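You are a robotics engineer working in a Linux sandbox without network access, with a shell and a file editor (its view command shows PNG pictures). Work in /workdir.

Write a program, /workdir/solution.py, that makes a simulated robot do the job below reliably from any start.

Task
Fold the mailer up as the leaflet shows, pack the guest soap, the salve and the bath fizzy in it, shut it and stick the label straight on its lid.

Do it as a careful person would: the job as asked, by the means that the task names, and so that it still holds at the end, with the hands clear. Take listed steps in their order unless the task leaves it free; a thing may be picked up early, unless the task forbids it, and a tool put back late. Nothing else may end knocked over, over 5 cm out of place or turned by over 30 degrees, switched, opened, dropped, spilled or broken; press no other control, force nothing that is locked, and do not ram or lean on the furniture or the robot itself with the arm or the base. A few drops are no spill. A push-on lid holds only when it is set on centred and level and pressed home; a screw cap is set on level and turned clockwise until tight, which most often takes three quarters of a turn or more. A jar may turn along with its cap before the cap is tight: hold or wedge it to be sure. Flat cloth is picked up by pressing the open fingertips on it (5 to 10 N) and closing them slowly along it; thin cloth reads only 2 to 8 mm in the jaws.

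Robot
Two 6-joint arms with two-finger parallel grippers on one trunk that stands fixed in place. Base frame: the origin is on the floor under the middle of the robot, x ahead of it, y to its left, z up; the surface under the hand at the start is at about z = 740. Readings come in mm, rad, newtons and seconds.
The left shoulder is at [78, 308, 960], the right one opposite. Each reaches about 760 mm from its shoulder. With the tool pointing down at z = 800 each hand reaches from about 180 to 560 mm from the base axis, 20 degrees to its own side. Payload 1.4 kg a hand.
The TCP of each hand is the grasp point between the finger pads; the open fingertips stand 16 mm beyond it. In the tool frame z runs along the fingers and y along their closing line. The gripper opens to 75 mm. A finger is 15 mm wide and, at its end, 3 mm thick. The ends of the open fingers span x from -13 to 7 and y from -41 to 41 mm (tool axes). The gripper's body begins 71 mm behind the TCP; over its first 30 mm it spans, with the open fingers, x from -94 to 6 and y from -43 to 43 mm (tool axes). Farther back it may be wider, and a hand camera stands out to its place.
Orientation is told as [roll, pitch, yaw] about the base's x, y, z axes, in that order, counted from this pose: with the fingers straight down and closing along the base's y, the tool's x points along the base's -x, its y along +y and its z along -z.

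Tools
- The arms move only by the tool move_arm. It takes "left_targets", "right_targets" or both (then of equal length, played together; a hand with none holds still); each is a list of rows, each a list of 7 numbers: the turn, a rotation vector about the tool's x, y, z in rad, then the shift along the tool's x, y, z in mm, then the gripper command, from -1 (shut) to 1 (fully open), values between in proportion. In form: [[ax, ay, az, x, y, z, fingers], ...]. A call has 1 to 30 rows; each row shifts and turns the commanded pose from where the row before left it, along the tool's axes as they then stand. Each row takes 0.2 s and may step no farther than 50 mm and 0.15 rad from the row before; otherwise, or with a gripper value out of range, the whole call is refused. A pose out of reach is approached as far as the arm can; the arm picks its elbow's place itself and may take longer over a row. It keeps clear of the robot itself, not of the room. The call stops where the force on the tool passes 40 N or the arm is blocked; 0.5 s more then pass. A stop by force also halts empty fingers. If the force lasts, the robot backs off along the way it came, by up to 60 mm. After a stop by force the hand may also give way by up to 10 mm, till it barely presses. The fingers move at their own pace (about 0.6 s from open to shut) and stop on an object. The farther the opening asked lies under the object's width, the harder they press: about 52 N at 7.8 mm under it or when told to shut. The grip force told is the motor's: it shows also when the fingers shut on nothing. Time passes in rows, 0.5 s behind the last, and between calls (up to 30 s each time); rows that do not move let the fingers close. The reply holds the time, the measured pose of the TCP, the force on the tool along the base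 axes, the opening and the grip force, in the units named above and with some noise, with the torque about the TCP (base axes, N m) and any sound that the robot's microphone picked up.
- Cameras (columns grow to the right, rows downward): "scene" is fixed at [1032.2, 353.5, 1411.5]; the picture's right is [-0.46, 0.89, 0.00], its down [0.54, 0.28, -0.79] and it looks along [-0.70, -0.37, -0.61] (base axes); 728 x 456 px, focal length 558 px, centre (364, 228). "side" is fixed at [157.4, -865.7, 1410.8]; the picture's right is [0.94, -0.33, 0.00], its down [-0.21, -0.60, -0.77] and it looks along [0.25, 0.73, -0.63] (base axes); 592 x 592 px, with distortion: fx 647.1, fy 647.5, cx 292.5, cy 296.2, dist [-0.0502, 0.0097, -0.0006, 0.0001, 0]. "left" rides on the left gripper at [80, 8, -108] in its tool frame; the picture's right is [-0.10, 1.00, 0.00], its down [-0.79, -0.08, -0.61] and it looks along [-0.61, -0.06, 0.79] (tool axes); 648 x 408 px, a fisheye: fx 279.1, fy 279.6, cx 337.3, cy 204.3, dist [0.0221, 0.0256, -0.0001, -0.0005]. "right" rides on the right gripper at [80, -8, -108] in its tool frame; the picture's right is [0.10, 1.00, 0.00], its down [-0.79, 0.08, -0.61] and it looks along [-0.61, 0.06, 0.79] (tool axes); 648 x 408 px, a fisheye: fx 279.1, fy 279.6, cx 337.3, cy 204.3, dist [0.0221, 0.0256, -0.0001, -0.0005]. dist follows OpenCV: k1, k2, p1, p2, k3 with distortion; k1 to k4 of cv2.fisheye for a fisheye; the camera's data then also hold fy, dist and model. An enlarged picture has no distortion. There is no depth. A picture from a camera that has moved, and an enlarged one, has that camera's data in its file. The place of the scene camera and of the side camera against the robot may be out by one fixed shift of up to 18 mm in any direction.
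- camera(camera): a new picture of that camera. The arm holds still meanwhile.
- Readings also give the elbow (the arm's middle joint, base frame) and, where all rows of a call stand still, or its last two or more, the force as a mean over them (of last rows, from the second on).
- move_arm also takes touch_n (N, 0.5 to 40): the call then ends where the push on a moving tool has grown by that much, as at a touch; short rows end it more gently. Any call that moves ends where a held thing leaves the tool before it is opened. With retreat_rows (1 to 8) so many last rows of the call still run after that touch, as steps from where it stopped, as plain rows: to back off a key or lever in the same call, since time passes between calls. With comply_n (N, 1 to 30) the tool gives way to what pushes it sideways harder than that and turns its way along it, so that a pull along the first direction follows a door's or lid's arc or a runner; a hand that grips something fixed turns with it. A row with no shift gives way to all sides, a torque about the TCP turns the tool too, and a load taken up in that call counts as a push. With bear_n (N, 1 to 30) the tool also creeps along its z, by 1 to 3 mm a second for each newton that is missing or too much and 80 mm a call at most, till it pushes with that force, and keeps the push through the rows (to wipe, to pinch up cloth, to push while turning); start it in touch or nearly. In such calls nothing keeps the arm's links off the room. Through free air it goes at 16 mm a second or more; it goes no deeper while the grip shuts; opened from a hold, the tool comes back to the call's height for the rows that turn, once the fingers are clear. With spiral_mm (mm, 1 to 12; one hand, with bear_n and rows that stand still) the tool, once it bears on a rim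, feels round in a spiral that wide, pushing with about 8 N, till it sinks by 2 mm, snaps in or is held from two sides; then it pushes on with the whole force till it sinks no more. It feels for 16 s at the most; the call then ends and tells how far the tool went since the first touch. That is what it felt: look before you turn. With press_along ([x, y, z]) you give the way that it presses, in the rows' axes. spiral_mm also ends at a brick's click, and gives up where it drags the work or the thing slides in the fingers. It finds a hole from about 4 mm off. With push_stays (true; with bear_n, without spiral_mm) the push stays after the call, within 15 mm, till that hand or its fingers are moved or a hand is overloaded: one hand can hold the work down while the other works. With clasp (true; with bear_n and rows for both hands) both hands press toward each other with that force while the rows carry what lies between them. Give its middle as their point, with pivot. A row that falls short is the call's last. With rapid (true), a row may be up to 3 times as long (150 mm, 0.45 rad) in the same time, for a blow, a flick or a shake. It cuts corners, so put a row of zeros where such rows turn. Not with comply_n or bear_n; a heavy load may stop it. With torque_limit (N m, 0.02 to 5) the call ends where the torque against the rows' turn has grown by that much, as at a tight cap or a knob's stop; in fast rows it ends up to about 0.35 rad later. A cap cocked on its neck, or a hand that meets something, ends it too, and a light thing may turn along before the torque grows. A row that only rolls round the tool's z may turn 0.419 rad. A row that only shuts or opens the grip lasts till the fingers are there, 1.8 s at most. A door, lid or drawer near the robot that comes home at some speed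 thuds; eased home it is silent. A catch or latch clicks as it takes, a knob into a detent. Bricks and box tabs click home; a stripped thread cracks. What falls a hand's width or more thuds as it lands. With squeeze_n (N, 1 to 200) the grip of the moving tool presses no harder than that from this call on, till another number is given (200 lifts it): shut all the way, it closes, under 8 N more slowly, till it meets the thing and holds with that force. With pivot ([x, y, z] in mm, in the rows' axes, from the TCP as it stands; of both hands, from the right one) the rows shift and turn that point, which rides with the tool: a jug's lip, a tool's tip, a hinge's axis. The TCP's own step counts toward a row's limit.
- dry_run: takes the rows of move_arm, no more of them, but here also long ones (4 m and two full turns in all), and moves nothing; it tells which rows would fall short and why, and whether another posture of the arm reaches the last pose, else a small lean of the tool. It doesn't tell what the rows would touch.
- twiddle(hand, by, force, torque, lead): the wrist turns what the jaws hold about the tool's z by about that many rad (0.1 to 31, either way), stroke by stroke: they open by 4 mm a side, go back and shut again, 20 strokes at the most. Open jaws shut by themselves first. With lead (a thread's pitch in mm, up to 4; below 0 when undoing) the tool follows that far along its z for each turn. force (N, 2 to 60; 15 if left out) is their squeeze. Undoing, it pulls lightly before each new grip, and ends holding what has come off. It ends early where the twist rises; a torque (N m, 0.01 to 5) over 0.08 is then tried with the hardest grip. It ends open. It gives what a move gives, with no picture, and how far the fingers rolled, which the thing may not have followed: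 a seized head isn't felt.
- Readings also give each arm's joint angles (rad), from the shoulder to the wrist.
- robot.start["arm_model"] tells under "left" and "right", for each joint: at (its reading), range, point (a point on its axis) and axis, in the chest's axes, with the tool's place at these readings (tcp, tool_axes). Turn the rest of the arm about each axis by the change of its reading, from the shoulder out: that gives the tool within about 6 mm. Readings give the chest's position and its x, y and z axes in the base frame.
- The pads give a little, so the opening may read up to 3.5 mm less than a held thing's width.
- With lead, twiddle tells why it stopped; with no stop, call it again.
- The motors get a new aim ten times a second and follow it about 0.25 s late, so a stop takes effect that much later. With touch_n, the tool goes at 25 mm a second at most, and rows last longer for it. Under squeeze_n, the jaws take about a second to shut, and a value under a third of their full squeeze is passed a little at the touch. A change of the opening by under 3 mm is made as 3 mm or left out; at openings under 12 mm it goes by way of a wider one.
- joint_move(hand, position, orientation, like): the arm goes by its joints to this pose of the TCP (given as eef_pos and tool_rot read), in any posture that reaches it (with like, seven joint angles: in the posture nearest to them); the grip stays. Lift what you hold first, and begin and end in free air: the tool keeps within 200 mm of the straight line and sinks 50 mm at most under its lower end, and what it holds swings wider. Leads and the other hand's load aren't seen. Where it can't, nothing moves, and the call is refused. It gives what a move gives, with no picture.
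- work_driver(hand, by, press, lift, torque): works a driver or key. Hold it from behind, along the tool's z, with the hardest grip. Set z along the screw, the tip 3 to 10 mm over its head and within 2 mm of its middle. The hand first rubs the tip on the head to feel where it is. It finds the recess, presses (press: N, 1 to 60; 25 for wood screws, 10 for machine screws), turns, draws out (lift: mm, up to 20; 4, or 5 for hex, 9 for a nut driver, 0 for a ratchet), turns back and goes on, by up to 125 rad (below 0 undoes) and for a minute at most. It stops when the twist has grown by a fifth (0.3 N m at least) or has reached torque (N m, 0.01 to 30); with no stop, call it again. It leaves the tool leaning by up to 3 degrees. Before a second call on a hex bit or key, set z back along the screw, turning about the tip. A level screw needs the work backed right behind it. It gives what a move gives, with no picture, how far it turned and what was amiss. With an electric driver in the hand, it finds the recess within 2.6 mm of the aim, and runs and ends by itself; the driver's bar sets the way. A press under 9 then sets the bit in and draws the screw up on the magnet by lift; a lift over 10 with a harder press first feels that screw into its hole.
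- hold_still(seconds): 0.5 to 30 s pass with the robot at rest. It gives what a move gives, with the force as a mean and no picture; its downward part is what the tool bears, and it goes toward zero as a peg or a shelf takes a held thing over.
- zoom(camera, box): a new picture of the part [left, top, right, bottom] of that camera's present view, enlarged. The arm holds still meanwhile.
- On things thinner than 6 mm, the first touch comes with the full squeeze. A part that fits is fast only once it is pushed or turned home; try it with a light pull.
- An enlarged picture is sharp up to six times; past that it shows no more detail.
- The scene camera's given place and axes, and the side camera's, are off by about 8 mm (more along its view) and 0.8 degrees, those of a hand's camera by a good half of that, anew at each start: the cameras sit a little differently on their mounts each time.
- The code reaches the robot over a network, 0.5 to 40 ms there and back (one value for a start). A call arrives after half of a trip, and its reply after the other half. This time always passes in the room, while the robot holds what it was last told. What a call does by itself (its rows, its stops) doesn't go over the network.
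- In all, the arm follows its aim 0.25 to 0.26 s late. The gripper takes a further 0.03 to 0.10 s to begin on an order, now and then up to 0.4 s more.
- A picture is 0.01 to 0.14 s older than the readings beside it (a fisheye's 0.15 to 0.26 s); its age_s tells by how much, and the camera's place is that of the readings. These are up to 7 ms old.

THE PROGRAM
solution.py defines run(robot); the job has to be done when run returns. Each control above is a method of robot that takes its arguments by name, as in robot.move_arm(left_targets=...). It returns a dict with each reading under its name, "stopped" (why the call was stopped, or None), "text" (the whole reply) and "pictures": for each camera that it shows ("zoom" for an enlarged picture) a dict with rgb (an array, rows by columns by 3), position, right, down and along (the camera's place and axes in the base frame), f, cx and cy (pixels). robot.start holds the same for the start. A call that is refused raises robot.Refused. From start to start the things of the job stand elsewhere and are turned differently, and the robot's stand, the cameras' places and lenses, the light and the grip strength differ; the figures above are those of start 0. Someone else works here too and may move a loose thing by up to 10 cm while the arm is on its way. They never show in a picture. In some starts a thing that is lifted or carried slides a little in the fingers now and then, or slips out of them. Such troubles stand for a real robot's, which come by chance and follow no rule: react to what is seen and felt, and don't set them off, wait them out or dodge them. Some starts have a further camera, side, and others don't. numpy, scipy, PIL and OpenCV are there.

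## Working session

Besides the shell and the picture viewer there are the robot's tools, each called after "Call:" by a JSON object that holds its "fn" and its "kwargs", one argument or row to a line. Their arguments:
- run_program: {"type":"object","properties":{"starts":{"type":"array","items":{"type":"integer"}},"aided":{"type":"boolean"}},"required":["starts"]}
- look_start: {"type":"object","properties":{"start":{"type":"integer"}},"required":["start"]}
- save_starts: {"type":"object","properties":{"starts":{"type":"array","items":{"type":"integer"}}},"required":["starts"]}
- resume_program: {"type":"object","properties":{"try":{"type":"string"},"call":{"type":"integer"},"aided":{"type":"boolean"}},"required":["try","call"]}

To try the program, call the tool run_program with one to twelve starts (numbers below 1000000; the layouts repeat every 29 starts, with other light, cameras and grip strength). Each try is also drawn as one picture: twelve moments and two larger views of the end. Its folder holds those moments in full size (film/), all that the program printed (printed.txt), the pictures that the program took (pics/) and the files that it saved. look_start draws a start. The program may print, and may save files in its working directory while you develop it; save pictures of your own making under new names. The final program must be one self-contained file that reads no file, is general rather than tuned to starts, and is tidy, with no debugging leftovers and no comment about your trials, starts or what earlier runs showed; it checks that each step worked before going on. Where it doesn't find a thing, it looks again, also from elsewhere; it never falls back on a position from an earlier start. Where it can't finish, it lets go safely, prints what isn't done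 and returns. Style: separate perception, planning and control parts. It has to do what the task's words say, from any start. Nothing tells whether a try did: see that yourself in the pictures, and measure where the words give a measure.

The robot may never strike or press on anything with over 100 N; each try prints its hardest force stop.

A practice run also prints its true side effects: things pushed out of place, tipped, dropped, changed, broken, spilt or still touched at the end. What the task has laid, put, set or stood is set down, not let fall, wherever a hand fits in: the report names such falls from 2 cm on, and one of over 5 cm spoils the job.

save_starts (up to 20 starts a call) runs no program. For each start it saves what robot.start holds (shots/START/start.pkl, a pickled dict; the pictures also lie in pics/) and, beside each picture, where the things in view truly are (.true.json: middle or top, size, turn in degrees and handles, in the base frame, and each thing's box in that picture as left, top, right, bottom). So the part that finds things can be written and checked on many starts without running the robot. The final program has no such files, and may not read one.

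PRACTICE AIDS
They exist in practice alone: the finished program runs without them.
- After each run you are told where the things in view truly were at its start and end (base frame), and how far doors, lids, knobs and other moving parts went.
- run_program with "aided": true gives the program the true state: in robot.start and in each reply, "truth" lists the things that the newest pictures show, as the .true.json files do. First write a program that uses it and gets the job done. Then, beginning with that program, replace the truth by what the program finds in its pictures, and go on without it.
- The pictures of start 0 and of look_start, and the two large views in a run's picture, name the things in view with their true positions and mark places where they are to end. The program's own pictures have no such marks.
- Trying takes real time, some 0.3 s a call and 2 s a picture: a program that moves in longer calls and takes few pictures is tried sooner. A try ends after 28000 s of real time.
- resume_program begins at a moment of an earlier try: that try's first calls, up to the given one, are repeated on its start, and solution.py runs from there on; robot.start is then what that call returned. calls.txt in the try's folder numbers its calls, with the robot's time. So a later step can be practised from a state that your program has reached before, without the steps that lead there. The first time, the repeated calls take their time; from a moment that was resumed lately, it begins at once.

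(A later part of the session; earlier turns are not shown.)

```bash
cd /workdir && cat > tmp/e.py <<'E'
from rep import *
rep('src/60_job.py','''        hold, bent, slack, _ = plan_heave(self.room, "right", self.box, goal, wall)
''','''        first_place = off_trunk(self.box)
        hold, bent, slack, _ = plan_heave(self.room, "right", first_place, goal, wall)
''','''        if wall < 40:
            self.heave(hold, bent, slack)''','''        if wall < 40:
            self.carry("right", first_place, 0)
            self.heave(hold, bent, slack)''')
rep('src/45_folds.py','''def plan_heave(''','''def off_trunk(box):
    """A blank that lies close to the trunk is drawn out a little, so that a hand fits on its bottom."""
    return pose((7, 0, 0)) @ box if box[0, 3] < TRUNK[1][0] + 76 else box


def plan_heave(''')
E
PYTHONPATH=. python tmp/e.py; grep -A16 "^def plan_carry" src/48_places.py; sed -n 200,470p src/60_job.py
```

```text
def plan_carry(room, hand, hold, angles, box, goal):
    """The place by which a mailer that is held like this gets to a goal without brushing anything."""
    def spaces(place):
        return 1.5 * room.clearance(apply(place, points)).min(), room.margin(hand, place @ hold)

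    def merit(via):
        way = np.array([spaces(on_table(*place)) for end in ends for place in np.linspace(via, end, 5)[:-1]])
        return -np.sum(np.maximum(wanted - way, 0) ** 2) / 4 - np.linalg.norm((via - ends.mean(0)) * (1, 1, 4))

    ends, points = np.array([place_of(box), place_of(goal)]), mailer_points(angles)
    wanted = 26, min(18, spaces(box)[1], spaces(goal)[1])
    return on_table(*climb(merit, ends.mean(0), (12, 12, 3), 2))


def step_towards(room, box, goal):
    """Where one drag can take the flat blank on its way to a goal, without pushing anything."""
    def merit(change):
        self.go("left", [held] + [held.but((0, -4, 0), back, opening=44) for back in (0, 40)], 80)

    def turn_ear_in(self, hand, wall, degrees):
        self.line_up(hand, fold_ear(wall, self.angles[wall], degrees)[0][0], "back")
        push, leave = fold_ear(wall, self.angles[wall], degrees)
        self.go(hand, push)
        self.rig.wait(SETTING_TIME)
        self.go(hand, leave, 80)
        self.angles[f"{hand} {wall} ear"] = sprung_back(degrees)

    def press_ears(self):
        """The right hand bears down on both right ears, and so holds both walls up."""
        self.line_up("right", stand_back_wall(52)[0], "back", "lid")
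        slack, more = self.angles["back"], 0.0
        for attempt in attempts("the back wall doesn't stand up straight", 4):
            stroke = stand_back_wall(slack, more)
            self.go("right", stroke[:2])
            self.go("right", stroke[2:], 30)
            self.angles["back"] = HELD_BACK_WALL
            self.observe(None, "back")
            if abs(HELD_BACK_WALL - self.angles["back"]) < 1.8 + 0.6 * attempt:
                break
            more += np.clip(0.8 * (HELD_BACK_WALL - self.angles["back"]), -4, 4)
            self.go("right", stroke[:0:-1])

    def flatten_wing(self, hand):
        """A wing that is up already would be in the way of the work on the ears."""
        with self.pinned(hand, [(135, 0)], [self.last[OTHER[hand]]]):
            self.rig.wait(2 * SETTING_TIME)
        self.angles[f"{hand} outer"] = 10

    def place_for_ears(self):
        """Ears give a poor hold for carrying, so a place that suits the right side as well is preferred."""
        goal = self.place_for("ears and side", "left side")
        return goal if room_for(self.room, "ears and side", goal).min() > 13 else self.place_for("left ears", "right side")

    def fold_right_ears(self):
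        self.take_front_wall()
        self.carry("left", self.place_for("front ear", "back ear", "ears and side"), 7)
        if self.angles["right outer"] > 20:
            self.flatten_wing("right")
        self.turn_ear_in("right", "front", OVERFOLD)
        self.carry("left", self.place_for("back ear", "ears and side"), 7)
        self.turn_ear_in("right", "back", OVERFOLD + 7 * self.tried)
        self.carry("left", self.place_for_ears(), 7)
        self.press_ears()
        self.leave_front_wall()

    def fold_left_ears(self):
        for wall in ("front", "back"):
            self.turn_ear_in("left", wall, 132 + 5 * self.tried)
        self.do("left", take_ears())
        require(self.holds("left"), "the left ears were missed")
        self.withdraw("right", (0, 0, 5), (30, 0, 50))
        self.angles |= {"left front ear": 90, "left back ear": 90}

    def raise_side(self, hand):
        """The holding hand tips the box, so that this hand can take the wing's end and bend the wing up."""
        holder, scoop = OTHER[hand], scoop_wing()
        self.check_walls(hand, scoop[0])
        level = self.last[holder]
        self.go(holder, placed(turn_about((98, 0, 0), (0, 1, 0), 9), [level]))
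        self.go(hand, scoop[1:3])
        self.go_both({hand: scoop[3:], holder: [level]})
        require(self.holds(hand), f"the {hand} wing was missed")
        for attempt in attempts(f"the {hand} wing doesn't get past the lid's flap"):
            with contextlib.suppress(Blocked):
                self.go(hand, raise_wing(12 * attempt))
            if self.held_off(hand, RIGHTWARD) < 9:
                break
            self.go(hand, raise_wing(12 * attempt)[4::-1])
        self.rig.wait(SETTING_TIME)
        self.go(hand, leave_wing(), 80)
        self.angles |= {f"{hand} outer": 53, f"{hand} top": 6, f"{hand} inner": 8}

    def check_walls(self, hand, step):
        self.line_up(hand, step, "front", "back")
        require(min(self.angles["front"], self.angles["back"]) > 76 and self.rig.gap(OTHER[hand]) > 1,
                "the front and back walls aren't held up")
        self.angles |= {"front": 88, "back": 87}

    def roll_side(self, hand, stroke):
        self.check_walls(hand, stroke[0])
        self.go(hand, stroke)
        for attempt in attempts(f"the {hand} inner wall doesn't roll in"):
            for step in squeeze_wing(4 * attempt):
                with contextlib.suppress(Blocked):
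                    self.go(hand, [step], 20)
            if self.holds(hand, DOUBLE_WALL - 1.3 + attempt, 2 + attempt):
                break
        self.angles |= {f"{hand} {part}": 90 for part in ("outer", "top", "inner", "front ear", "back ear")}

    def seat_side(self, hand):
        """The fingers slide down the double wall, so that friction pushes its tabs into their slots."""
        with contextlib.suppress(Blocked):
            for squeeze, newtons in ((12, 0), (12, 10), (12, 20), (19, 28), (19, 36)):
                if not self.rig.clicked:
                    self.go(hand, [holding_side(newtons)], 20, squeeze_n=squeeze)

    def stays_up(self, hand):
        """Let go of a double wall, and see whether its tabs keep it up."""
        self.let_go(hand)
        self.approach(hand, pressing_side(0)[0])
        folded = dict(self.angles)
        self.angles |= {f"{hand} outer": 51, f"{hand} top": 45, f"{hand} inner": 64}
        self.observe(None, f"{hand} outer")
        if self.angles[f"{hand} outer"] < 62:
            return False
        self.angles = folded
        return True

    def latch_side(self, hand):
        self.do(hand, pressing_side(0)[:2])
        with contextlib.suppress(Blocked):
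            self.go(hand, pressing_side(33)[2:], 20)
            self.rig.wait(3)
        self.withdraw(hand, (0, 0, 5), (0, 0, 40))

    def fold_side(self, hand):
        """Bend a wing up and roll it in till its tabs click."""
        if self.angles[f"{hand} outer"] < 38:
            self.raise_side(hand)
        self.rig.clicked = False
        self.roll_side(hand, roll_wing() if self.angles[f"{hand} inner"] < 40 else roll_wing_again())
        self.seat_side(hand)
        for attempt in attempts(f"the {hand} wall's tabs don't click home", 7):
            if self.rig.clicked:
                break
            if not self.stays_up(hand):
                self.roll_side(hand, roll_wing_again())
            elif attempt % 2:
                self.hold_side(hand)
            else:
                self.latch_side(hand)
                continue
            self.seat_side(hand)

    def hold_side(self, hand):
        self.do(hand, take_side())
        require(self.holds(hand, DOUBLE_WALL, 3), f"the box's {hand} side was missed")

    def fold_right_side(self):
        self.carry("left", self.place_for("right side", "left side", enough=9))
        self.fold_side("right")
        self.let_go("right")

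    def fold_left_side(self):
        self.hold_side("right")
        self.let_go("left")
        self.carry("right", self.place_for("left side", "packing"))
        self.fold_side("left")
        self.let_go("left")
        self.let_go("right", 30)
        self.rest()

    def move_box(self, *stages):
        goal = self.place_for(*stages)
        if goal is not self.box:
            self.hold_side("right")
            self.carry("right", goal)
            self.let_go("right", 30)
            self.rest("right")
            self.observe()

    def feel_floor(self, tip, floor):
        """The open left hand sinks till it bears on a floor; returns by how much it was higher than thought."""
        rig = self.rig
        with contextlib.suppress(Blocked):
            rig.move({"left": [(pose((0, 0, up)) @ tip, 70) for up in (35, 4)]}, 60)
            for depth in range(0, 29, 4):
                before = rig.tip("left")[2, 3]
                rig.move({"left": [(pose((0, 0, -depth)) @ tip, 70)] * 2})
                if depth and before - rig.tip("left")[2, 3] < 1.8 or rig.force("left")[2] > 28:
                    break
        return np.clip(floor - 1 - finger_edges(rig.tip("left"), 70)[:, 2].min(), -5, 18)

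    def pick(self, name, tip):
        """Lift a good by this hold, if it still lies there; returns the hold as it was taken."""
        rig, expected = self.rig, self.goods[name]
        hold = inverse(expected) @ tip
        self.travel({"left": pose((0, 0, 55)) @ tip}, 70)
        view = self.look("left")
        seen = fit_thing([view], name, expected)
        if seen is not None and separation(seen, expected)[0] < 20:
            error = (0, 0, self.feel_floor(seen @ hold, expected[2, 3]))
            rig.models["left"].correct(rig.read("left"), error)
            view.pose = pose(error) @ view.pose
            surer = fit_thing([view], name, seen)
            tip = (seen if surer is None else surer) @ hold
            rig.move({"left": [(tip, 70)] * 3}, 60)
            rig.move({"left": [(tip, 0.0)]}, squeeze_n=10)
            rig.move({"left": [(pose((0, 0, up)) @ tip, 0.0) for up in (0, 0, 85)]}, 80)
        return tip

    def has_load(self, tolerance=30):
        """Whether the left hand is shut on a good; one that it holds askew passes only a wide tolerance."""
        return self.rig.opening["left"] == 0 and self.holds("left", GOOD_WIDTH, tolerance)

    def set_down(self, name, x, pitch):
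        """Carry the held good to its berth and leave it there, unless it slips away before."""
        low = setting_down(x, pitch, self.angles["lid"])
        self.travel({"left": self.path("left", [low.but((0, 0, 80))])[0][0]}, speed=120)
        self.observe("left")
        if self.has_load():
            self.go("left", [low.but((0, 0, up)) for up in (70, 0)])
            if self.has_load():
                del self.goods[name], self.room.blocks[name]
            self.go("left", [low.but((0, 0, up), opening=58) for up in (0, 0, 0, 85)], 70)

    def put_back(self, tip):
        """A good that is still in the hand is set down again where it was taken."""
        if self.has_load():
            here = self.here("left")
            self.go("left", [here.but((0, 0, max(0, 90 - here.pose[2, 3])))])
            self.travel({"left": pose((0, 0, 85)) @ tip}, speed=120)
            with contextlib.suppress(Blocked):
                self.rig.move({"left": [(pose((0, 0, 4)) @ tip, 0.0)]}, 40)
            self.let_go("left", 70)

    def pack_good(self, name, x, pitches):
        for _ in attempts(f"the {name} isn't packed", 6):
            tip, pitch = plan_pick(self.room, "left", name, self.goods,
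                                   reachable_pitches(self.room, "left", self.box, x, pitches), self.obstacles("left"))
            tip = self.pick(name, tip)
            with self.room.loaded("left", [(0, 0, -4, 1.3 * GOODS[name][0])]):
                try:
                    if self.has_load(5):
                        self.set_down(name, x, pitch)
                finally:
                    self.put_back(tip)
            if name not in self.goods:
                break
            self.locate_goods(list(self.goods))

    def pack(self):
        self.move_box("packing", "lid")
        for name, (x, pitches) in zip(GOODS, BERTHS):
            if name in self.goods:
                self.pack_good(name, x, pitches)
        self.rest("left")

    def fold_flap(self, hand):
        """The other hand clamps the lid while this one folds a flap; it ends pinching the flap."""
        self.observe(None, "lid")
        self.do(OTHER[hand], with_lid(self.angles["lid"], clamp_tuck()) + clamp_tuck()[-1:])
        require(self.holds(OTHER[hand]), "the tuck was missed")
        self.angles["lid"] = 0
        for attempt in attempts(f"the {hand} flap doesn't stay folded"):
            push, leave = fold_ear("lid", 89, 158 + 4 * attempt)
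            self.do(hand, push)
            self.rig.wait(SETTING_TIME)
            self.go(hand, leave, 80)
            self.angles[f"{hand} flap"] = 95
            self.observe(hand, f"{hand} flap")
            if self.angles[f"{hand} flap"] > 89 - attempt:
                break
        self.pinch_flap(hand)

    def pinch_flap(self, hand):
        self.do(hand, square_flap(self.flap_angle, self.angles["lid"]))
        require(self.holds(hand), f"the {hand} flap was missed")
        self.angles[f"{hand} flap"] = self.flap_angle

    def release_flap(self, hand):
        apart = self.last[hand].but(opening=20)
        self.go(hand, [apart, apart, apart.but(back=55)], 120)
        self.rest(hand)

    def fold_flaps(self):
        self.move_box("lid")
        self.fold_flap("right")
```

```bash
cd /workdir && sed -i "s/    spy('tuck_stands_up'.*/    spy('tuck_stands_up',lambda r,*a:r)/" exp/f4.py && python build.py exp/f4.py
```

```text
(no output)
```

Call:
{"fn": "run_program", "kwargs": {
  "starts": [213,260,286,315,278,262,264,267,268,269,272,287],
  "aided": true
}}

```text
start 213: the program ran to its end; ended at 1488 s after 1044 calls; force stops 0; side effects: none; picture: runs/121_start213/film.png
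truly, at the start (base frame, mm): mailer middle [268.0, -75.0, 741.0], turned -61.0 degrees; guest soap middle [346.0, 281.0, 757.0], turned 123.0 degrees; mailer inside top [271.0, -73.0, 743.0], turned -61.0 degrees; salve middle [423.0, 288.0, 756.0], turned 115.0 degrees; bath fizzy middle [430.0, 369.0, 756.0], turned -60.0 degrees; label middle [373.0, -353.0, 815.0], turned -110.0 degrees; gift order tray middle [393.0, 309.0, 747.0], turned 120.0 degrees; mailer left lid wing middle [365.0, 102.0, 741.0], turned to 0.0 degrees (shut 90.0, open 0.0); mailer left back ear middle [284.0, 70.0, 741.0], turned to 0.0 degrees (shut 90.0, open 0.0); mailer front wall middle [193.0, -116.0, 741.0], turned to 0.0 degrees (shut 90.0, open 0.0); mailer back wall middle [343.0, -34.0, 741.0], turned to -0.0 degrees (shut 90.0, open 0.0); mailer left outer wall middle [206.0, 36.0, 741.0], turned to -0.0 degrees (shut 90.0, open 0.0); mailer right outer wall middle [329.0, -187.0, 741.0], turned to -0.0 degrees (shut 90.0, open 0.0); mailer left front ear middle [136.0, -11.0, 741.0], turned to -0.0 degrees (shut 90.0, open 0.0); mailer right front ear middle [252.0, -221.0, 741.0], turned to -0.0 degrees (shut 90.0, open 0.0); mailer left inner wall middle [175.0, 93.0, 741.0], turned to 0.0 degrees (shut 90.0, open 0.0)
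truly, at the end (base frame, mm): mailer middle [377.0, 1.0, 741.0], turned -95.0 degrees; label middle [373.0, -353.0, 815.0], turned -110.0 degrees; label feeder middle [409.0, -366.0, 777.0], turned -110.0 degrees; gift order tray middle [393.0, 309.0, 747.0], turned 120.0 degrees; mailer right wall top middle [370.0, -94.0, 800.0], turned to 79.7 degrees (shut 90.0, open 0.0); mailer left wall top middle [385.0, 96.0, 799.0], turned to 92.7 degrees (shut 90.0, open 0.0); mailer right outer wall middle [370.0, -98.0, 771.0], turned to 89.6 degrees (shut 90.0, open 0.0); mailer right front ear middle [338.0, -92.0, 769.0], turned to 89.5 degrees (shut 90.0, open 0.0); mailer left front ear middle [353.0, 98.0, 769.0], turned to 89.5 degrees (shut 90.0, open 0.0); mailer right lid wing middle [369.0, -86.0, 781.0], turned to 90.0 degrees (shut 90.0, open 0.0); mailer right inner wall middle [370.0, -90.0, 772.0], turned to 99.4 degrees (shut 90.0, open 0.0); mailer left outer wall middle [385.0, 99.0, 771.0], turned to 89.5 degrees (shut 90.0, open 0.0); mailer left lid wing middle [383.0, 87.0, 781.0], turned to 91.0 degrees (shut 90.0, open 0.0); mailer left inner wall middle [385.0, 92.0, 771.0], turned to 86.6 degrees (shut 90.0, open 0.0); mailer lid middle [378.0, 1.0, 802.0], turned to 86.1 degrees (shut 90.0, open 0.0); mailer tuck flap middle [324.0, 5.0, 779.0], turned to 93.4 degrees (shut 90.0, open 0.0)
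truly, parts that move: mailer left lid wing turns from 90 (shut) to 0 (open) degrees: 0 at the start, 0 to 161.8 on the way, 91 at the end; mailer left back ear turns from 90 (shut) to 0 (open) degrees: 0 at the start, 0 to 139 on the way, 89.5 at the end; mailer front wall turns from 90 (shut) to 0 (open) degrees: 0 at the start, 0 to 99.8 on the way, 89.3 at the end; mailer back wall turns from 90 (shut) to 0 (open) degrees: -0 at the start, -0 to 91.3 on the way, 91.3 at the end; mailer left outer wall turns from 90 (shut) to 0 (open) degrees: -0 at the start, -6.7 to 90.4 on the way, 89.5 at the end; mailer right outer wall turns from 90 (shut) to 0 (open) degrees: -0 at the start, -0.8 to 90.4 on the way, 89.6 at the end; mailer left front ear turns from 90 (shut) to 0 (open) degrees: -0 at the start, -0.9 to 154.6 on the way, 89.5 at the end; mailer right front ear turns from 90 (shut) to 0 (open) degrees: -0 at the start, -0 to 153.7 on the way, 89.5 at the end

start 260: the program ran to its end; ended at 899 s after 598 calls; force stops 0; side effects: none; picture: runs/121_start260/film.png
truly, at the start (base frame, mm): mailer middle [275.0, -7.0, 741.0], turned -92.0 degrees; guest soap middle [546.0, 341.0, 757.0], turned -68.0 degrees; mailer inside top [279.0, -7.0, 743.0], turned -92.0 degrees; salve middle [469.0, 350.0, 756.0], turned -76.0 degrees; bath fizzy middle [446.0, 272.0, 756.0], turned 109.0 degrees; label middle [444.0, -452.0, 815.0], turned -93.0 degrees; body lotion bottle middle [267.0, 614.0, 842.0], turned 1.0 degrees; body lotion bottle middle [149.0, 616.0, 842.0], turned 0.0 degrees; body lotion bottle middle [209.0, 656.0, 842.0], turned 7.0 degrees; body wash bottle middle [268.0, 618.0, 1155.0], turned -3.0 degrees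; body lotion bottle middle [326.0, 656.0, 842.0], turned 4.0 degrees; body lotion bottle middle [383.0, 611.0, 842.0], turned -2.0 degrees; body wash bottle middle [149.0, 618.0, 1155.0], turned 3.0 degrees; mailer right outer wall middle [270.0, -135.0, 741.0], turned to -0.0 degrees (shut 90.0, open 0.0); mailer front wall middle [190.0, -4.0, 741.0], turned to 0.0 degrees (shut 90.0, open 0.0); body wash bottle middle [208.0, 663.0, 1155.0], turned -1.0 degrees
truly, at the end (base frame, mm): mailer middle [386.0, 1.0, 741.0], turned -92.0 degrees; label middle [386.0, -22.0, 799.0], turned -92.0 degrees; mailer right wall top middle [383.0, -94.0, 800.0], turned to 79.9 degrees (shut 90.0, open 0.0); mailer left wall top middle [389.0, 96.0, 800.0], turned to 80.5 degrees (shut 90.0, open 0.0); mailer right front ear middle [351.0, -93.0, 770.0], turned to 89.5 degrees (shut 90.0, open 0.0); mailer left front ear middle [357.0, 97.0, 770.0], turned to 89.5 degrees (shut 90.0, open 0.0); mailer right outer wall middle [383.0, -98.0, 771.0], turned to 89.6 degrees (shut 90.0, open 0.0); gift order tray middle [494.0, 323.0, 747.0], turned -71.0 degrees; mailer left outer wall middle [389.0, 99.0, 771.0], turned to 89.6 degrees (shut 90.0, open 0.0); mailer right inner wall middle [383.0, -90.0, 772.0], turned to 99.3 degrees (shut 90.0, open 0.0); label feeder middle [482.0, -454.0, 777.0], turned -93.0 degrees; mailer right lid wing middle [384.0, -85.0, 776.0], turned to 91.8 degrees (shut 90.0, open 0.0); mailer left inner wall middle [389.0, 92.0, 772.0], turned to 98.7 degrees (shut 90.0, open 0.0); mailer left lid wing middle [389.0, 88.0, 776.0], turned to 89.7 degrees (shut 90.0, open 0.0); body lotion bottle middle [267.0, 614.0, 842.0], turned 1.0 degrees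; body wash bottle middle [268.0, 618.0, 1155.0], turned -3.0 degrees
truly, parts that move: mailer right outer wall turns from 90 (shut) to 0 (open) degrees: -0 at the start, -5.6 to 90.4 on the way, 89.6 at the end; mailer front wall turns from 90 (shut) to 0 (open) degrees: 0 at the start, 0 to 96.6 on the way, 89.1 at the end; mailer right inner wall turns from 90 (shut) to 0 (open) degrees: 0 at the start, -1.1 to 110.2 on the way, 99.3 at the end; mailer left inner wall turns from 90 (shut) to 0 (open) degrees: 0 at the start, -0.9 to 105.4 on the way, 98.7 at the end; mailer right wall top turns from 90 (shut) to 0 (open) degrees: 0 at the start, -1.6 to 94.2 on the way, 79.9 at the end; mailer left wall top turns from 90 (shut) to 0 (open) degrees: 0 at the start, -1.4 to 99.2 on the way, 80.5 at the end; mailer left outer wall turns from 90 (shut) to 0 (open) degrees: -0 at the start, -5 to 90.4 on the way, 89.6 at the end; mailer right back ear turns from 90 (shut) to 0 (open) degrees: 0 at the start, 0 to 135.5 on the way, 89.5 at the end

start 286: the program ran to its end; ended at 1197 s after 787 calls; force stops 0; side effects: none; picture: runs/121_start286/film.png
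truly, at the start (base frame, mm): mailer middle [202.0, -131.0, 741.0], turned -95.0 degrees; guest soap middle [456.0, 316.0, 757.0], turned -14.0 degrees; mailer inside top [206.0, -132.0, 743.0], turned -95.0 degrees; salve middle [404.0, 258.0, 756.0], turned -22.0 degrees; bath fizzy middle [453.0, 194.0, 756.0], turned 163.0 degrees; label middle [303.0, -533.0, 815.0], turned -111.0 degrees; mailer left inner wall middle [220.0, 59.0, 741.0], turned to 0.0 degrees (shut 90.0, open 0.0); mailer left wall top middle [217.0, 28.0, 741.0], turned to 0.0 degrees (shut 90.0, open 0.0); mailer back wall middle [287.0, -139.0, 741.0], turned to -0.0 degrees (shut 90.0, open 0.0); mailer left back ear middle [297.0, -20.0, 741.0], turned to 0.0 degrees (shut 90.0, open 0.0); mailer right back ear middle [275.0, -259.0, 741.0], turned to 0.0 degrees (shut 90.0, open 0.0); mailer lid middle [371.0, -147.0, 741.0], turned to -0.0 degrees (shut 90.0, open 0.0); mailer left outer wall middle [214.0, -4.0, 741.0], turned to -0.0 degrees (shut 90.0, open 0.0); mailer right lid wing middle [362.0, -255.0, 741.0], turned to 0.0 degrees (shut 90.0, open 0.0); mailer left lid wing middle [382.0, -40.0, 741.0], turned to 0.0 degrees (shut 90.0, open 0.0); mailer right outer wall middle [190.0, -258.0, 741.0], turned to -0.0 degrees (shut 90.0, open 0.0)
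truly, at the end (base frame, mm): mailer middle [404.0, 4.0, 741.0], turned -86.0 degrees; label middle [409.0, -20.0, 799.0], turned -86.0 degrees; gift order tray middle [440.0, 263.0, 747.0], turned -17.0 degrees; mailer left wall top middle [397.0, 99.0, 800.0], turned to 80.6 degrees (shut 90.0, open 0.0); body lotion bottle middle [334.0, 561.0, 842.0], turned -2.0 degrees; mailer right wall top middle [411.0, -90.0, 800.0], turned to 81.2 degrees (shut 90.0, open 0.0); body lotion bottle middle [217.0, 564.0, 842.0], turned 1.0 degrees; mailer left outer wall middle [397.0, 103.0, 771.0], turned to 89.6 degrees (shut 90.0, open 0.0); mailer right front ear middle [379.0, -93.0, 770.0], turned to 89.5 degrees (shut 90.0, open 0.0); body wash bottle middle [335.0, 572.0, 1155.0], turned 0.0 degrees; mailer left inner wall middle [397.0, 96.0, 772.0], turned to 98.5 degrees (shut 90.0, open 0.0); body wash bottle middle [218.0, 568.0, 1155.0], turned -3.0 degrees; mailer left lid wing middle [398.0, 91.0, 776.0], turned to 89.6 degrees (shut 90.0, open 0.0); label feeder middle [338.0, -547.0, 777.0], turned -111.0 degrees; mailer right outer wall middle [411.0, -94.0, 771.0], turned to 89.6 degrees (shut 90.0, open 0.0); mailer right inner wall middle [411.0, -87.0, 772.0], turned to 98.0 degrees (shut 90.0, open 0.0)
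truly, parts that move: mailer left inner wall turns from 90 (shut) to 0 (open) degrees: 0 at the start, -1.2 to 109.5 on the way, 98.5 at the end; mailer left wall top turns from 90 (shut) to 0 (open) degrees: 0 at the start, -1.7 to 99.3 on the way, 80.6 at the end; mailer back wall turns from 90 (shut) to 0 (open) degrees: -0 at the start, -0 to 91.3 on the way, 91.3 at the end; mailer left back ear turns from 90 (shut) to 0 (open) degrees: 0 at the start, -0.7 to 133.5 on the way, 89.5 at the end; mailer right back ear turns from 90 (shut) to 0 (open) degrees: 0 at the start, 0 to 137.1 on the way, 89.5 at the end; mailer lid turns from 90 (shut) to 0 (open) degrees: -0 at the start, -3 to 91.2 on the way, 91.1 at the end; mailer left outer wall turns from 90 (shut) to 0 (open) degrees: -0 at the start, -5.2 to 90.4 on the way, 89.6 at the end; mailer right lid wing turns from 90 (shut) to 0 (open) degrees: 0 at the start, -13.4 to 165.1 on the way, 90.3 at the end

start 315: the program ran to its end; ended at 371 s after 248 calls; force stops 0; side effects: none; picture: runs/121_start315/film.png
truly, at the start (base frame, mm): mailer middle [202.0, -131.0, 741.0], turned -95.0 degrees; guest soap middle [456.0, 316.0, 757.0], turned -14.0 degrees; mailer inside top [206.0, -132.0, 743.0], turned -95.0 degrees; salve middle [404.0, 258.0, 756.0], turned -22.0 degrees; bath fizzy middle [453.0, 194.0, 756.0], turned 163.0 degrees; label middle [303.0, -533.0, 815.0], turned -111.0 degrees; mailer lid middle [371.0, -147.0, 741.0], turned to -0.0 degrees (shut 90.0, open 0.0); mailer right lid wing middle [362.0, -255.0, 741.0], turned to 0.0 degrees (shut 90.0, open 0.0); mailer back wall middle [287.0, -139.0, 741.0], turned to -0.0 degrees (shut 90.0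, open 0.0); mailer right back ear middle [275.0, -259.0, 741.0], turned to 0.0 degrees (shut 90.0, open 0.0); mailer tuck flap middle [451.0, -155.0, 741.0], turned to -0.0 degrees (shut 90.0, open 0.0); mailer left inner wall middle [220.0, 59.0, 741.0], turned to 0.0 degrees (shut 90.0, open 0.0); mailer left wall top middle [217.0, 28.0, 741.0], turned to 0.0 degrees (shut 90.0, open 0.0); mailer left back ear middle [297.0, -20.0, 741.0], turned to 0.0 degrees (shut 90.0, open 0.0); mailer left lid wing middle [382.0, -40.0, 741.0], turned to 0.0 degrees (shut 90.0, open 0.0); mailer left outer wall middle [214.0, -4.0, 741.0], turned to -0.0 degrees (shut 90.0, open 0.0)
truly, at the end (base frame, mm): mailer middle [234.0, -38.0, 742.0], turned -65.0 degrees; guest soap middle [456.0, 316.0, 757.0], turned -14.0 degrees; mailer inside top [237.0, -37.0, 743.0], turned -65.0 degrees; salve middle [404.0, 258.0, 756.0], turned -22.0 degrees; bath fizzy middle [453.0, 194.0, 756.0], turned 163.0 degrees; label middle [303.0, -533.0, 815.0], turned -111.0 degrees; mailer right inner wall middle [316.0, -212.0, 742.0], turned to 0.0 degrees (shut 90.0, open 0.0); mailer right wall top middle [303.0, -183.0, 742.0], turned to -0.1 degrees (shut 90.0, open 0.0); mailer right front ear middle [209.0, -183.0, 742.0], turned to -0.0 degrees (shut 90.0, open 0.0); mailer right outer wall middle [289.0, -154.0, 742.0], turned to 0.0 degrees (shut 90.0, open 0.0); gift order tray middle [440.0, 263.0, 747.0], turned -17.0 degrees; body lotion bottle middle [334.0, 561.0, 842.0], turned -2.0 degrees; body wash bottle middle [335.0, 572.0, 1155.0], turned 0.0 degrees; body wash bottle middle [218.0, 568.0, 1155.0], turned -3.0 degrees; mailer left lid wing middle [341.0, 132.0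, 742.0], turned to 0.8 degrees (shut 90.0, open 0.0); body lotion bottle middle [217.0, 564.0, 842.0], turned 1.0 degrees
truly, parts that move: mailer lid turns from 90 (shut) to 0 (open) degrees: -0 at the start, -1.4 to 0.1 on the way, 0.1 at the end; mailer right lid wing turns from 90 (shut) to 0 (open) degrees: 0 at the start, 0 to 65 on the way, 36.4 at the end; mailer back wall turns from 90 (shut) to 0 (open) degrees: -0 at the start, -0 to 0.1 on the way, -0 at the end; mailer right back ear turns from 90 (shut) to 0 (open) degrees: 0 at the start, 0 to 0 on the way, 0 at the end; mailer tuck flap turns from 90 (shut) to 0 (open) degrees: -0 at the start, -0 to 0.9 on the way, 0.2 at the end; mailer left inner wall turns from 90 (shut) to 0 (open) degrees: 0 at the start, 0 to 0 on the way, -0 at the end; mailer left wall top turns from 90 (shut) to 0 (open) degrees: 0 at the start, 0 to 0 on the way, 0 at the end; mailer left back ear turns from 90 (shut) to 0 (open) degrees: 0 at the start, -0.1 to 0.4 on the way, 0.4 at the end

start 278: the program ran to its end; ended at 1116 s after 755 calls; force stops 0; side effects: none; picture: runs/121_start278/film.png
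truly, at the start (base frame, mm): mailer middle [214.0, -201.0, 741.0], turned -112.0 degrees; guest soap middle [220.0, 176.0, 757.0], turned 135.0 degrees; mailer inside top [217.0, -203.0, 743.0], turned -112.0 degrees; salve middle [294.0, 199.0, 756.0], turned 127.0 degrees; bath fizzy middle [284.0, 279.0, 756.0], turned -48.0 degrees; label middle [432.0, -520.0, 815.0], turned -56.0 degrees; mailer back wall middle [293.0, -233.0, 741.0], turned to -0.0 degrees (shut 90.0, open 0.0); mailer left inner wall middle [285.0, -24.0, 741.0], turned to 0.0 degrees (shut 90.0, open 0.0); mailer lid middle [371.0, -265.0, 741.0], turned to -0.0 degrees (shut 90.0, open 0.0); mailer left wall top middle [273.0, -53.0, 741.0], turned to 0.0 degrees (shut 90.0, open 0.0); mailer right back ear middle [247.0, -344.0, 741.0], turned to 0.0 degrees (shut 90.0, open 0.0); mailer left outer wall middle [261.0, -83.0, 741.0], turned to -0.0 degrees (shut 90.0, open 0.0); mailer right lid wing middle [331.0, -366.0, 741.0], turned to 0.0 degrees (shut 90.0, open 0.0); mailer left front ear middle [180.0, -59.0, 741.0], turned to -0.0 degrees (shut 90.0, open 0.0); mailer left back ear middle [337.0, -122.0, 741.0], turned to 0.0 degrees (shut 90.0, open 0.0); mailer left lid wing middle [412.0, -165.0, 741.0], turned to 0.0 degrees (shut 90.0, open 0.0)
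truly, at the end (base frame, mm): mailer middle [408.0, -27.0, 741.0], turned -82.0 degrees; label middle [411.0, -46.0, 799.0], turned -82.0 degrees; gift order tray middle [261.0, 213.0, 747.0], turned 132.0 degrees; mailer right wall top middle [421.0, -122.0, 800.0], turned to 81.8 degrees (shut 90.0, open 0.0); mailer right front ear middle [389.0, -126.0, 770.0], turned to 89.5 degrees (shut 90.0, open 0.0); mailer right outer wall middle [421.0, -125.0, 771.0], turned to 89.6 degrees (shut 90.0, open 0.0); body lotion bottle middle [334.0, 561.0, 842.0], turned -2.0 degrees; mailer right inner wall middle [420.0, -118.0, 772.0], turned to 97.4 degrees (shut 90.0, open 0.0); mailer right lid wing middle [420.0, -113.0, 776.0], turned to 91.4 degrees (shut 90.0, open 0.0); body lotion bottle middle [217.0, 564.0, 842.0], turned 1.0 degrees; body wash bottle middle [218.0, 568.0, 1155.0], turned -3.0 degrees; body wash bottle middle [335.0, 572.0, 1155.0], turned 0.0 degrees; mailer left wall top middle [395.0, 67.0, 800.0], turned to 80.3 degrees (shut 90.0, open 0.0); label feeder middle [463.0, -499.0, 777.0], turned -56.0 degrees; mailer left outer wall middle [395.0, 70.0, 771.0], turned to 89.6 degrees (shut 90.0, open 0.0); mailer left inner wall middle [396.0, 63.0, 772.0], turned to 98.9 degrees (shut 90.0, open 0.0)
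truly, parts that move: mailer back wall turns from 90 (shut) to 0 (open) degrees: -0 at the start, -0 to 91.3 on the way, 91.3 at the end; mailer left inner wall turns from 90 (shut) to 0 (open) degrees: 0 at the start, -1.1 to 111 on the way, 98.9 at the end; mailer lid turns from 90 (shut) to 0 (open) degrees: -0 at the start, -1.6 to 91.2 on the way, 91.1 at the end; mailer left wall top turns from 90 (shut) to 0 (open) degrees: 0 at the start, -1.7 to 99.1 on the way, 80.3 at the end; mailer right back ear turns from 90 (shut) to 0 (open) degrees: 0 at the start, 0 to 136.8 on the way, 89.5 at the end; mailer left outer wall turns from 90 (shut) to 0 (open) degrees: -0 at the start, -5.6 to 90.4 on the way, 89.6 at the end; mailer right lid wing turns from 90 (shut) to 0 (open) degrees: 0 at the start, -13 to 158.4 on the way, 91.4 at the end; mailer left front ear turns from 90 (shut) to 0 (open) degrees: -0 at the start, -1.3 to 141.2 on the way, 89.5 at the end

start 262: the program ran to its end; ended at 936 s after 624 calls; force stops 0; side effects: none; picture: runs/121_start262/film.png
truly, at the start (base frame, mm): mailer middle [418.0, -62.0, 741.0], turned -76.0 degrees; guest soap middle [463.0, 316.0, 757.0], turned 133.0 degrees; mailer inside top [422.0, -61.0, 743.0], turned -76.0 degrees; salve middle [537.0, 336.0, 756.0], turned 125.0 degrees; bath fizzy middle [530.0, 417.0, 756.0], turned -50.0 degrees; label middle [507.0, -433.0, 815.0], turned -101.0 degrees; body lotion bottle middle [249.0, 666.0, 842.0], turned 0.0 degrees; mailer front wall middle [335.0, -82.0, 741.0], turned to 0.0 degrees (shut 90.0, open 0.0); mailer left front ear middle [308.0, 35.0, 741.0], turned to -0.0 degrees (shut 90.0, open 0.0); body lotion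 bottle middle [132.0, 661.0, 842.0], turned 1.0 degrees; body lotion bottle middle [367.0, 664.0, 842.0], turned 1.0 degrees; body lotion bottle middle [310.0, 706.0, 842.0], turned 7.0 degrees; mailer left outer wall middle [388.0, 62.0, 741.0], turned to -0.0 degrees (shut 90.0, open 0.0); mailer right front ear middle [365.0, -198.0, 741.0], turned to -0.0 degrees (shut 90.0, open 0.0); body wash bottle middle [133.0, 669.0, 1155.0], turned 0.0 degrees; mailer left wall top middle [381.0, 93.0, 741.0], turned to 0.0 degrees (shut 90.0, open 0.0)
truly, at the end (base frame, mm): mailer middle [377.0, -5.0, 741.0], turned -90.0 degrees; label middle [375.0, -29.0, 799.0], turned -90.0 degrees; mailer left wall top middle [377.0, 90.0, 800.0], turned to 81.3 degrees (shut 90.0, open 0.0); mailer right wall top middle [376.0, -101.0, 800.0], turned to 81.4 degrees (shut 90.0, open 0.0); mailer left outer wall middle [377.0, 93.0, 771.0], turned to 89.6 degrees (shut 90.0, open 0.0); mailer right outer wall middle [376.0, -104.0, 771.0], turned to 89.6 degrees (shut 90.0, open 0.0); mailer left inner wall middle [377.0, 86.0, 772.0], turned to 97.9 degrees (shut 90.0, open 0.0); mailer left lid wing middle [377.0, 82.0, 776.0], turned to 90.0 degrees (shut 90.0, open 0.0); mailer right inner wall middle [377.0, -97.0, 772.0], turned to 97.8 degrees (shut 90.0, open 0.0); mailer right lid wing middle [377.0, -92.0, 776.0], turned to 90.7 degrees (shut 90.0, open 0.0); mailer left back ear middle [408.0, 90.0, 769.0], turned to 89.5 degrees (shut 90.0, open 0.0); mailer right back ear middle [407.0, -100.0, 769.0], turned to 89.5 degrees (shut 90.0, open 0.0); gift order tray middle [505.0, 351.0, 747.0], turned 130.0 degrees; label feeder middle [544.0, -441.0, 777.0],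 turned -101.0 degrees; mailer lid middle [377.0, -5.0, 797.0], turned to 91.1 degrees (shut 90.0, open 0.0); mailer front wall middle [320.0, -5.0, 770.0], turned to 89.1 degrees (shut 90.0, open 0.0)
truly, parts that move: mailer front wall turns from 90 (shut) to 0 (open) degrees: 0 at the start, 0 to 96.9 on the way, 89.1 at the end; mailer left front ear turns from 90 (shut) to 0 (open) degrees: -0 at the start, -0 to 143.4 on the way, 89.5 at the end; mailer left outer wall turns from 90 (shut) to 0 (open) degrees: -0 at the start, -5.8 to 90.4 on the way, 89.6 at the end; mailer right front ear turns from 90 (shut) to 0 (open) degrees: -0 at the start, -0 to 158.4 on the way, 89.5 at the end; mailer left wall top turns from 90 (shut) to 0 (open) degrees: 0 at the start, -1.9 to 99.1 on the way, 81.3 at the end; mailer right inner wall turns from 90 (shut) to 0 (open) degrees: 0 at the start, -1 to 109.3 on the way, 97.8 at the end; mailer right wall top turns from 90 (shut) to 0 (open) degrees: 0 at the start, -1.6 to 98.9 on the way, 81.4 at the end; mailer right outer wall turns from 90 (shut) to 0 (open) degrees: -0 at the start, -5.9 to 90.4 on the way, 89.6 at the end

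start 264: the program ran to its end; ended at 949 s after 672 calls; force stops 0; side effects: none; picture: runs/121_start264/film.png
truly, at the start (base frame, mm): mailer middle [417.0, -44.0, 741.0], turned -102.0 degrees; guest soap middle [525.0, 282.0, 757.0], turned 115.0 degrees; mailer inside top [420.0, -45.0, 743.0], turned -102.0 degrees; salve middle [602.0, 278.0, 756.0], turned 107.0 degrees; bath fizzy middle [620.0, 357.0, 756.0], turned -68.0 degrees; label middle [502.0, -438.0, 815.0], turned -72.0 degrees; body wash bottle middle [249.0, 668.0, 1155.0], turned 3.0 degrees; body lotion bottle middle [249.0, 666.0, 842.0], turned 0.0 degrees; body wash bottle middle [368.0, 668.0, 1155.0], turned -3.0 degrees; body wash bottle middle [191.0, 713.0, 1155.0], turned 1.0 degrees; body lotion bottle middle [132.0, 661.0, 842.0], turned 1.0 degrees; body wash bottle middle [308.0, 713.0, 1155.0], turned -1.0 degrees; body lotion bottle middle [367.0, 664.0, 842.0], turned 1.0 degrees; body lotion bottle middle [309.0, 706.0, 842.0], turned 7.0 degrees; body wash bottle middle [426.0, 713.0, 1155.0], turned 7.0 degrees; body wash bottle middle [484.0, 672.0, 1155.0], turned 0.0 degrees
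truly, at the end (base frame, mm): mailer middle [393.0, -2.0, 741.0], turned -85.0 degrees; label middle [502.0, -438.0, 815.0], turned -72.0 degrees; mailer right wall top middle [402.0, -97.0, 800.0], turned to 80.9 degrees (shut 90.0, open 0.0); mailer left wall top middle [385.0, 93.0, 800.0], turned to 88.7 degrees (shut 90.0, open 0.0); mailer right front ear middle [370.0, -100.0, 769.0], turned to 89.5 degrees (shut 90.0, open 0.0); mailer right lid wing middle [398.0, -89.0, 788.0], turned to 90.8 degrees (shut 90.0, open 0.0); mailer right outer wall middle [402.0, -100.0, 771.0], turned to 89.6 degrees (shut 90.0, open 0.0); mailer left lid wing middle [382.0, 85.0, 788.0], turned to 89.5 degrees (shut 90.0, open 0.0); mailer left front ear middle [353.0, 90.0, 769.0], turned to 89.5 degrees (shut 90.0, open 0.0); mailer left outer wall middle [384.0, 96.0, 771.0], turned to 89.5 degrees (shut 90.0, open 0.0); mailer left inner wall middle [385.0, 89.0, 771.0], turned to 90.6 degrees (shut 90.0, open 0.0); label feeder middle [538.0, -426.0, 777.0], turned -72.0 degrees; mailer tuck flap middle [340.0, -7.0, 792.0], turned to 98.1 degrees (shut 90.0, open 0.0); mailer lid middle [395.0, -2.0, 809.0], turned to 79.7 degrees (shut 90.0, open 0.0); mailer front wall middle [337.0, -7.0, 770.0], turned to 89.5 degrees (shut 90.0, open 0.0); gift order tray middle [576.0, 303.0, 747.0], turned 112.0 degrees
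truly, parts that move: mailer right inner wall turns from 90 (shut) to 0 (open) degrees: 0 at the start, -1.2 to 110 on the way, 98.3 at the end; mailer right wall top turns from 90 (shut) to 0 (open) degrees: 0 at the start, -1.8 to 99.1 on the way, 80.9 at the end; mailer right front ear turns from 90 (shut) to 0 (open) degrees: -0 at the start, -0 to 156.3 on the way, 89.5 at the end; mailer right outer wall turns from 90 (shut) to 0 (open) degrees: -0 at the start, -6 to 90.4 on the way, 89.6 at the end; mailer right back ear turns from 90 (shut) to 0 (open) degrees: 0 at the start, 0 to 135.6 on the way, 89.5 at the end; mailer left front ear turns from 90 (shut) to 0 (open) degrees: -0 at the start, -0 to 145 on the way, 89.5 at the end; mailer left inner wall turns from 90 (shut) to 0 (open) degrees: 0 at the start, -0.9 to 109.5 on the way, 90.6 at the end; mailer left wall top turns from 90 (shut) to 0 (open) degrees: 0 at the start, -1.4 to 99.1 on the way, 88.7 at the end

start 267: the program ran to its end; ended at 987 s after 650 calls; force stops 0; side effects: none; picture: runs/121_start267/film.png
truly, at the start (base frame, mm): mailer middle [226.0, -90.0, 741.0], turned -100.0 degrees; guest soap middle [346.0, 340.0, 757.0], turned 126.0 degrees; mailer inside top [230.0, -91.0, 743.0], turned -100.0 degrees; salve middle [423.0, 350.0, 756.0], turned 118.0 degrees; bath fizzy middle [427.0, 431.0, 756.0], turned -57.0 degrees; label middle [388.0, -433.0, 815.0], turned -60.0 degrees; mailer back wall middle [311.0, -105.0, 741.0], turned to -0.0 degrees (shut 90.0, open 0.0); mailer lid middle [393.0, -119.0, 741.0], turned to -0.0 degrees (shut 90.0, open 0.0); gift order tray middle [393.0, 370.0, 747.0], turned 123.0 degrees; mailer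 left back ear middle [330.0, 13.0, 741.0], turned to 0.0 degrees (shut 90.0, open 0.0); mailer left lid wing middle [413.0, -13.0, 741.0], turned to 0.0 degrees (shut 90.0, open 0.0); mailer right back ear middle [289.0, -223.0, 741.0], turned to 0.0 degrees (shut 90.0, open 0.0); mailer left outer wall middle [248.0, 35.0, 741.0], turned to -0.0 degrees (shut 90.0, open 0.0); mailer right lid wing middle [376.0, -226.0, 741.0], turned to 0.0 degrees (shut 90.0, open 0.0); mailer tuck flap middle [472.0, -133.0, 741.0], turned to -0.0 degrees (shut 90.0, open 0.0); mailer left wall top middle [254.0, 67.0, 741.0], turned to 0.0 degrees (shut 90.0, open 0.0)
truly, at the end (base frame, mm): mailer middle [400.0, -3.0, 741.0], turned -81.0 degrees; mailer inside top [404.0, -3.0, 743.0], turned -81.0 degrees; label middle [400.0, -23.0, 799.0], turned -81.0 degrees; label feeder middle [421.0, -413.0, 777.0], turned -60.0 degrees; gift order tray middle [393.0, 370.0, 747.0], turned 123.0 degrees; mailer right wall top middle [415.0, -97.0, 800.0], turned to 81.9 degrees (shut 90.0, open 0.0); mailer left wall top middle [385.0, 91.0, 800.0], turned to 80.8 degrees (shut 90.0, open 0.0); mailer right outer wall middle [415.0, -100.0, 771.0], turned to 89.6 degrees (shut 90.0, open 0.0); mailer left outer wall middle [385.0, 94.0, 771.0], turned to 89.6 degrees (shut 90.0, open 0.0); mailer right inner wall middle [414.0, -93.0, 772.0], turned to 97.3 degrees (shut 90.0, open 0.0); mailer right lid wing middle [413.0, -89.0, 776.0], turned to 90.7 degrees (shut 90.0, open 0.0); mailer left inner wall middle [386.0, 87.0, 772.0], turned to 98.4 degrees (shut 90.0, open 0.0); mailer left lid wing middle [387.0, 83.0, 776.0], turned to 89.0 degrees (shut 90.0, open 0.0); mailer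 right back ear middle [445.0, -92.0, 769.0], turned to 89.5 degrees (shut 90.0, open 0.0); mailer front wall middle [344.0, -12.0, 770.0], turned to 89.1 degrees (shut 90.0, open 0.0); mailer tuck flap middle [347.0, -11.0, 769.0], turned to 88.5 degrees (shut 90.0, open 0.0)
truly, parts that move: mailer back wall turns from 90 (shut) to 0 (open) degrees: -0 at the start, -0 to 91.3 on the way, 91.3 at the end; mailer lid turns from 90 (shut) to 0 (open) degrees: -0 at the start, -1.6 to 91.1 on the way, 91.1 at the end; mailer left back ear turns from 90 (shut) to 0 (open) degrees: 0 at the start, 0 to 133.9 on the way, 89.5 at the end; mailer left lid wing turns from 90 (shut) to 0 (open) degrees: 0 at the start, 0 to 159.6 on the way, 89 at the end; mailer right back ear turns from 90 (shut) to 0 (open) degrees: 0 at the start, 0 to 135.6 on the way, 89.5 at the end; mailer left outer wall turns from 90 (shut) to 0 (open) degrees: -0 at the start, -4.3 to 90.4 on the way, 89.6 at the end; mailer right lid wing turns from 90 (shut) to 0 (open) degrees: 0 at the start, -13.8 to 163 on the way, 90.7 at the end; mailer tuck flap turns from 90 (shut) to 0 (open) degrees: -0 at the start, -0.5 to 143.4 on the way, 88.5 at the end

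start 268: the program ran to its end; ended at 944 s after 605 calls; force stops 0; side effects: none; picture: runs/121_start268/film.png
truly, at the start (base frame, mm): mailer middle [421.0, -42.0, 741.0], turned -95.0 degrees; guest soap middle [693.0, 312.0, 757.0], turned -30.0 degrees; mailer inside top [425.0, -43.0, 743.0], turned -95.0 degrees; salve middle [627.0, 271.0, 756.0], turned -38.0 degrees; bath fizzy middle [657.0, 196.0, 756.0], turned 147.0 degrees; label middle [602.0, -473.0, 815.0], turned -65.0 degrees; body wash bottle middle [299.0, 618.0, 1155.0], turned 3.0 degrees; body wash bottle middle [183.0, 619.0, 1155.0], turned 0.0 degrees; body lotion bottle middle [299.0, 616.0, 842.0], turned 0.0 degrees; body wash bottle middle [241.0, 663.0, 1155.0], turned 1.0 degrees; body lotion bottle middle [182.0, 611.0, 842.0], turned 1.0 degrees; mailer right front ear middle [328.0, -155.0, 741.0], turned to -0.0 degrees (shut 90.0, open 0.0); body wash bottle middle [418.0, 618.0, 1155.0], turned -3.0 degrees; body wash bottle middle [358.0, 663.0, 1155.0], turned -1.0 degrees; mailer right outer wall middle [411.0, -170.0, 741.0], turned to -0.0 degrees (shut 90.0, open 0.0); mailer front wall middle [337.0, -36.0, 741.0], turned to 0.0 degrees (shut 90.0, open 0.0)
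truly, at the end (base frame, mm): mailer middle [390.0, 15.0, 741.0], turned -92.0 degrees; label middle [394.0, -5.0, 799.0], turned -92.0 degrees; mailer left wall top middle [394.0, 111.0, 800.0], turned to 80.8 degrees (shut 90.0, open 0.0); mailer left front ear middle [362.0, 112.0, 770.0], turned to 89.5 degrees (shut 90.0, open 0.0); mailer left outer wall middle [394.0, 114.0, 771.0], turned to 89.6 degrees (shut 90.0, open 0.0); mailer right wall top middle [387.0, -80.0, 800.0], turned to 80.5 degrees (shut 90.0, open 0.0); mailer left inner wall middle [394.0, 107.0, 772.0], turned to 98.4 degrees (shut 90.0, open 0.0); mailer left lid wing middle [394.0, 103.0, 776.0], turned to 89.0 degrees (shut 90.0, open 0.0); mailer right outer wall middle [387.0, -83.0, 771.0], turned to 89.6 degrees (shut 90.0, open 0.0); mailer right inner wall middle [387.0, -76.0, 772.0], turned to 98.7 degrees (shut 90.0, open 0.0); mailer right lid wing middle [387.0, -71.0, 776.0], turned to 91.4 degrees (shut 90.0, open 0.0); mailer right back ear middle [418.0, -81.0, 769.0], turned to 89.5 degrees (shut 90.0, open 0.0); body lotion bottle middle [299.0, 616.0, 842.0], turned 0.0 degrees; body wash bottle middle [299.0, 618.0, 1155.0], turned 3.0 degrees; body lotion bottle middle [182.0, 611.0, 842.0], turned 1.0 degrees; mailer lid middle [390.0, 15.0, 797.0], turned to 91.0 degrees (shut 90.0, open 0.0)
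truly, parts that move: mailer right front ear turns from 90 (shut) to 0 (open) degrees: -0 at the start, -0 to 159 on the way, 89.5 at the end; mailer right outer wall turns from 90 (shut) to 0 (open) degrees: -0 at the start, -6 to 90.4 on the way, 89.6 at the end; mailer front wall turns from 90 (shut) to 0 (open) degrees: 0 at the start, 0 to 96.6 on the way, 89.1 at the end; mailer right inner wall turns from 90 (shut) to 0 (open) degrees: 0 at the start, -1.2 to 103.4 on the way, 98.7 at the end; mailer right wall top turns from 90 (shut) to 0 (open) degrees: 0 at the start, -1.8 to 94.9 on the way, 80.5 at the end; mailer left inner wall turns from 90 (shut) to 0 (open) degrees: 0 at the start, -0.9 to 108.1 on the way, 98.4 at the end; mailer left front ear turns from 90 (shut) to 0 (open) degrees: -0 at the start, -0 to 142.4 on the way, 89.5 at the end; mailer left wall top turns from 90 (shut) to 0 (open) degrees: 0 at the start, -1.4 to 98.8 on the way, 80.8 at the end

start 269: the program ran to its end; ended at 996 s after 674 calls; force stops 0; side effects: none; picture: runs/121_start269/film.png
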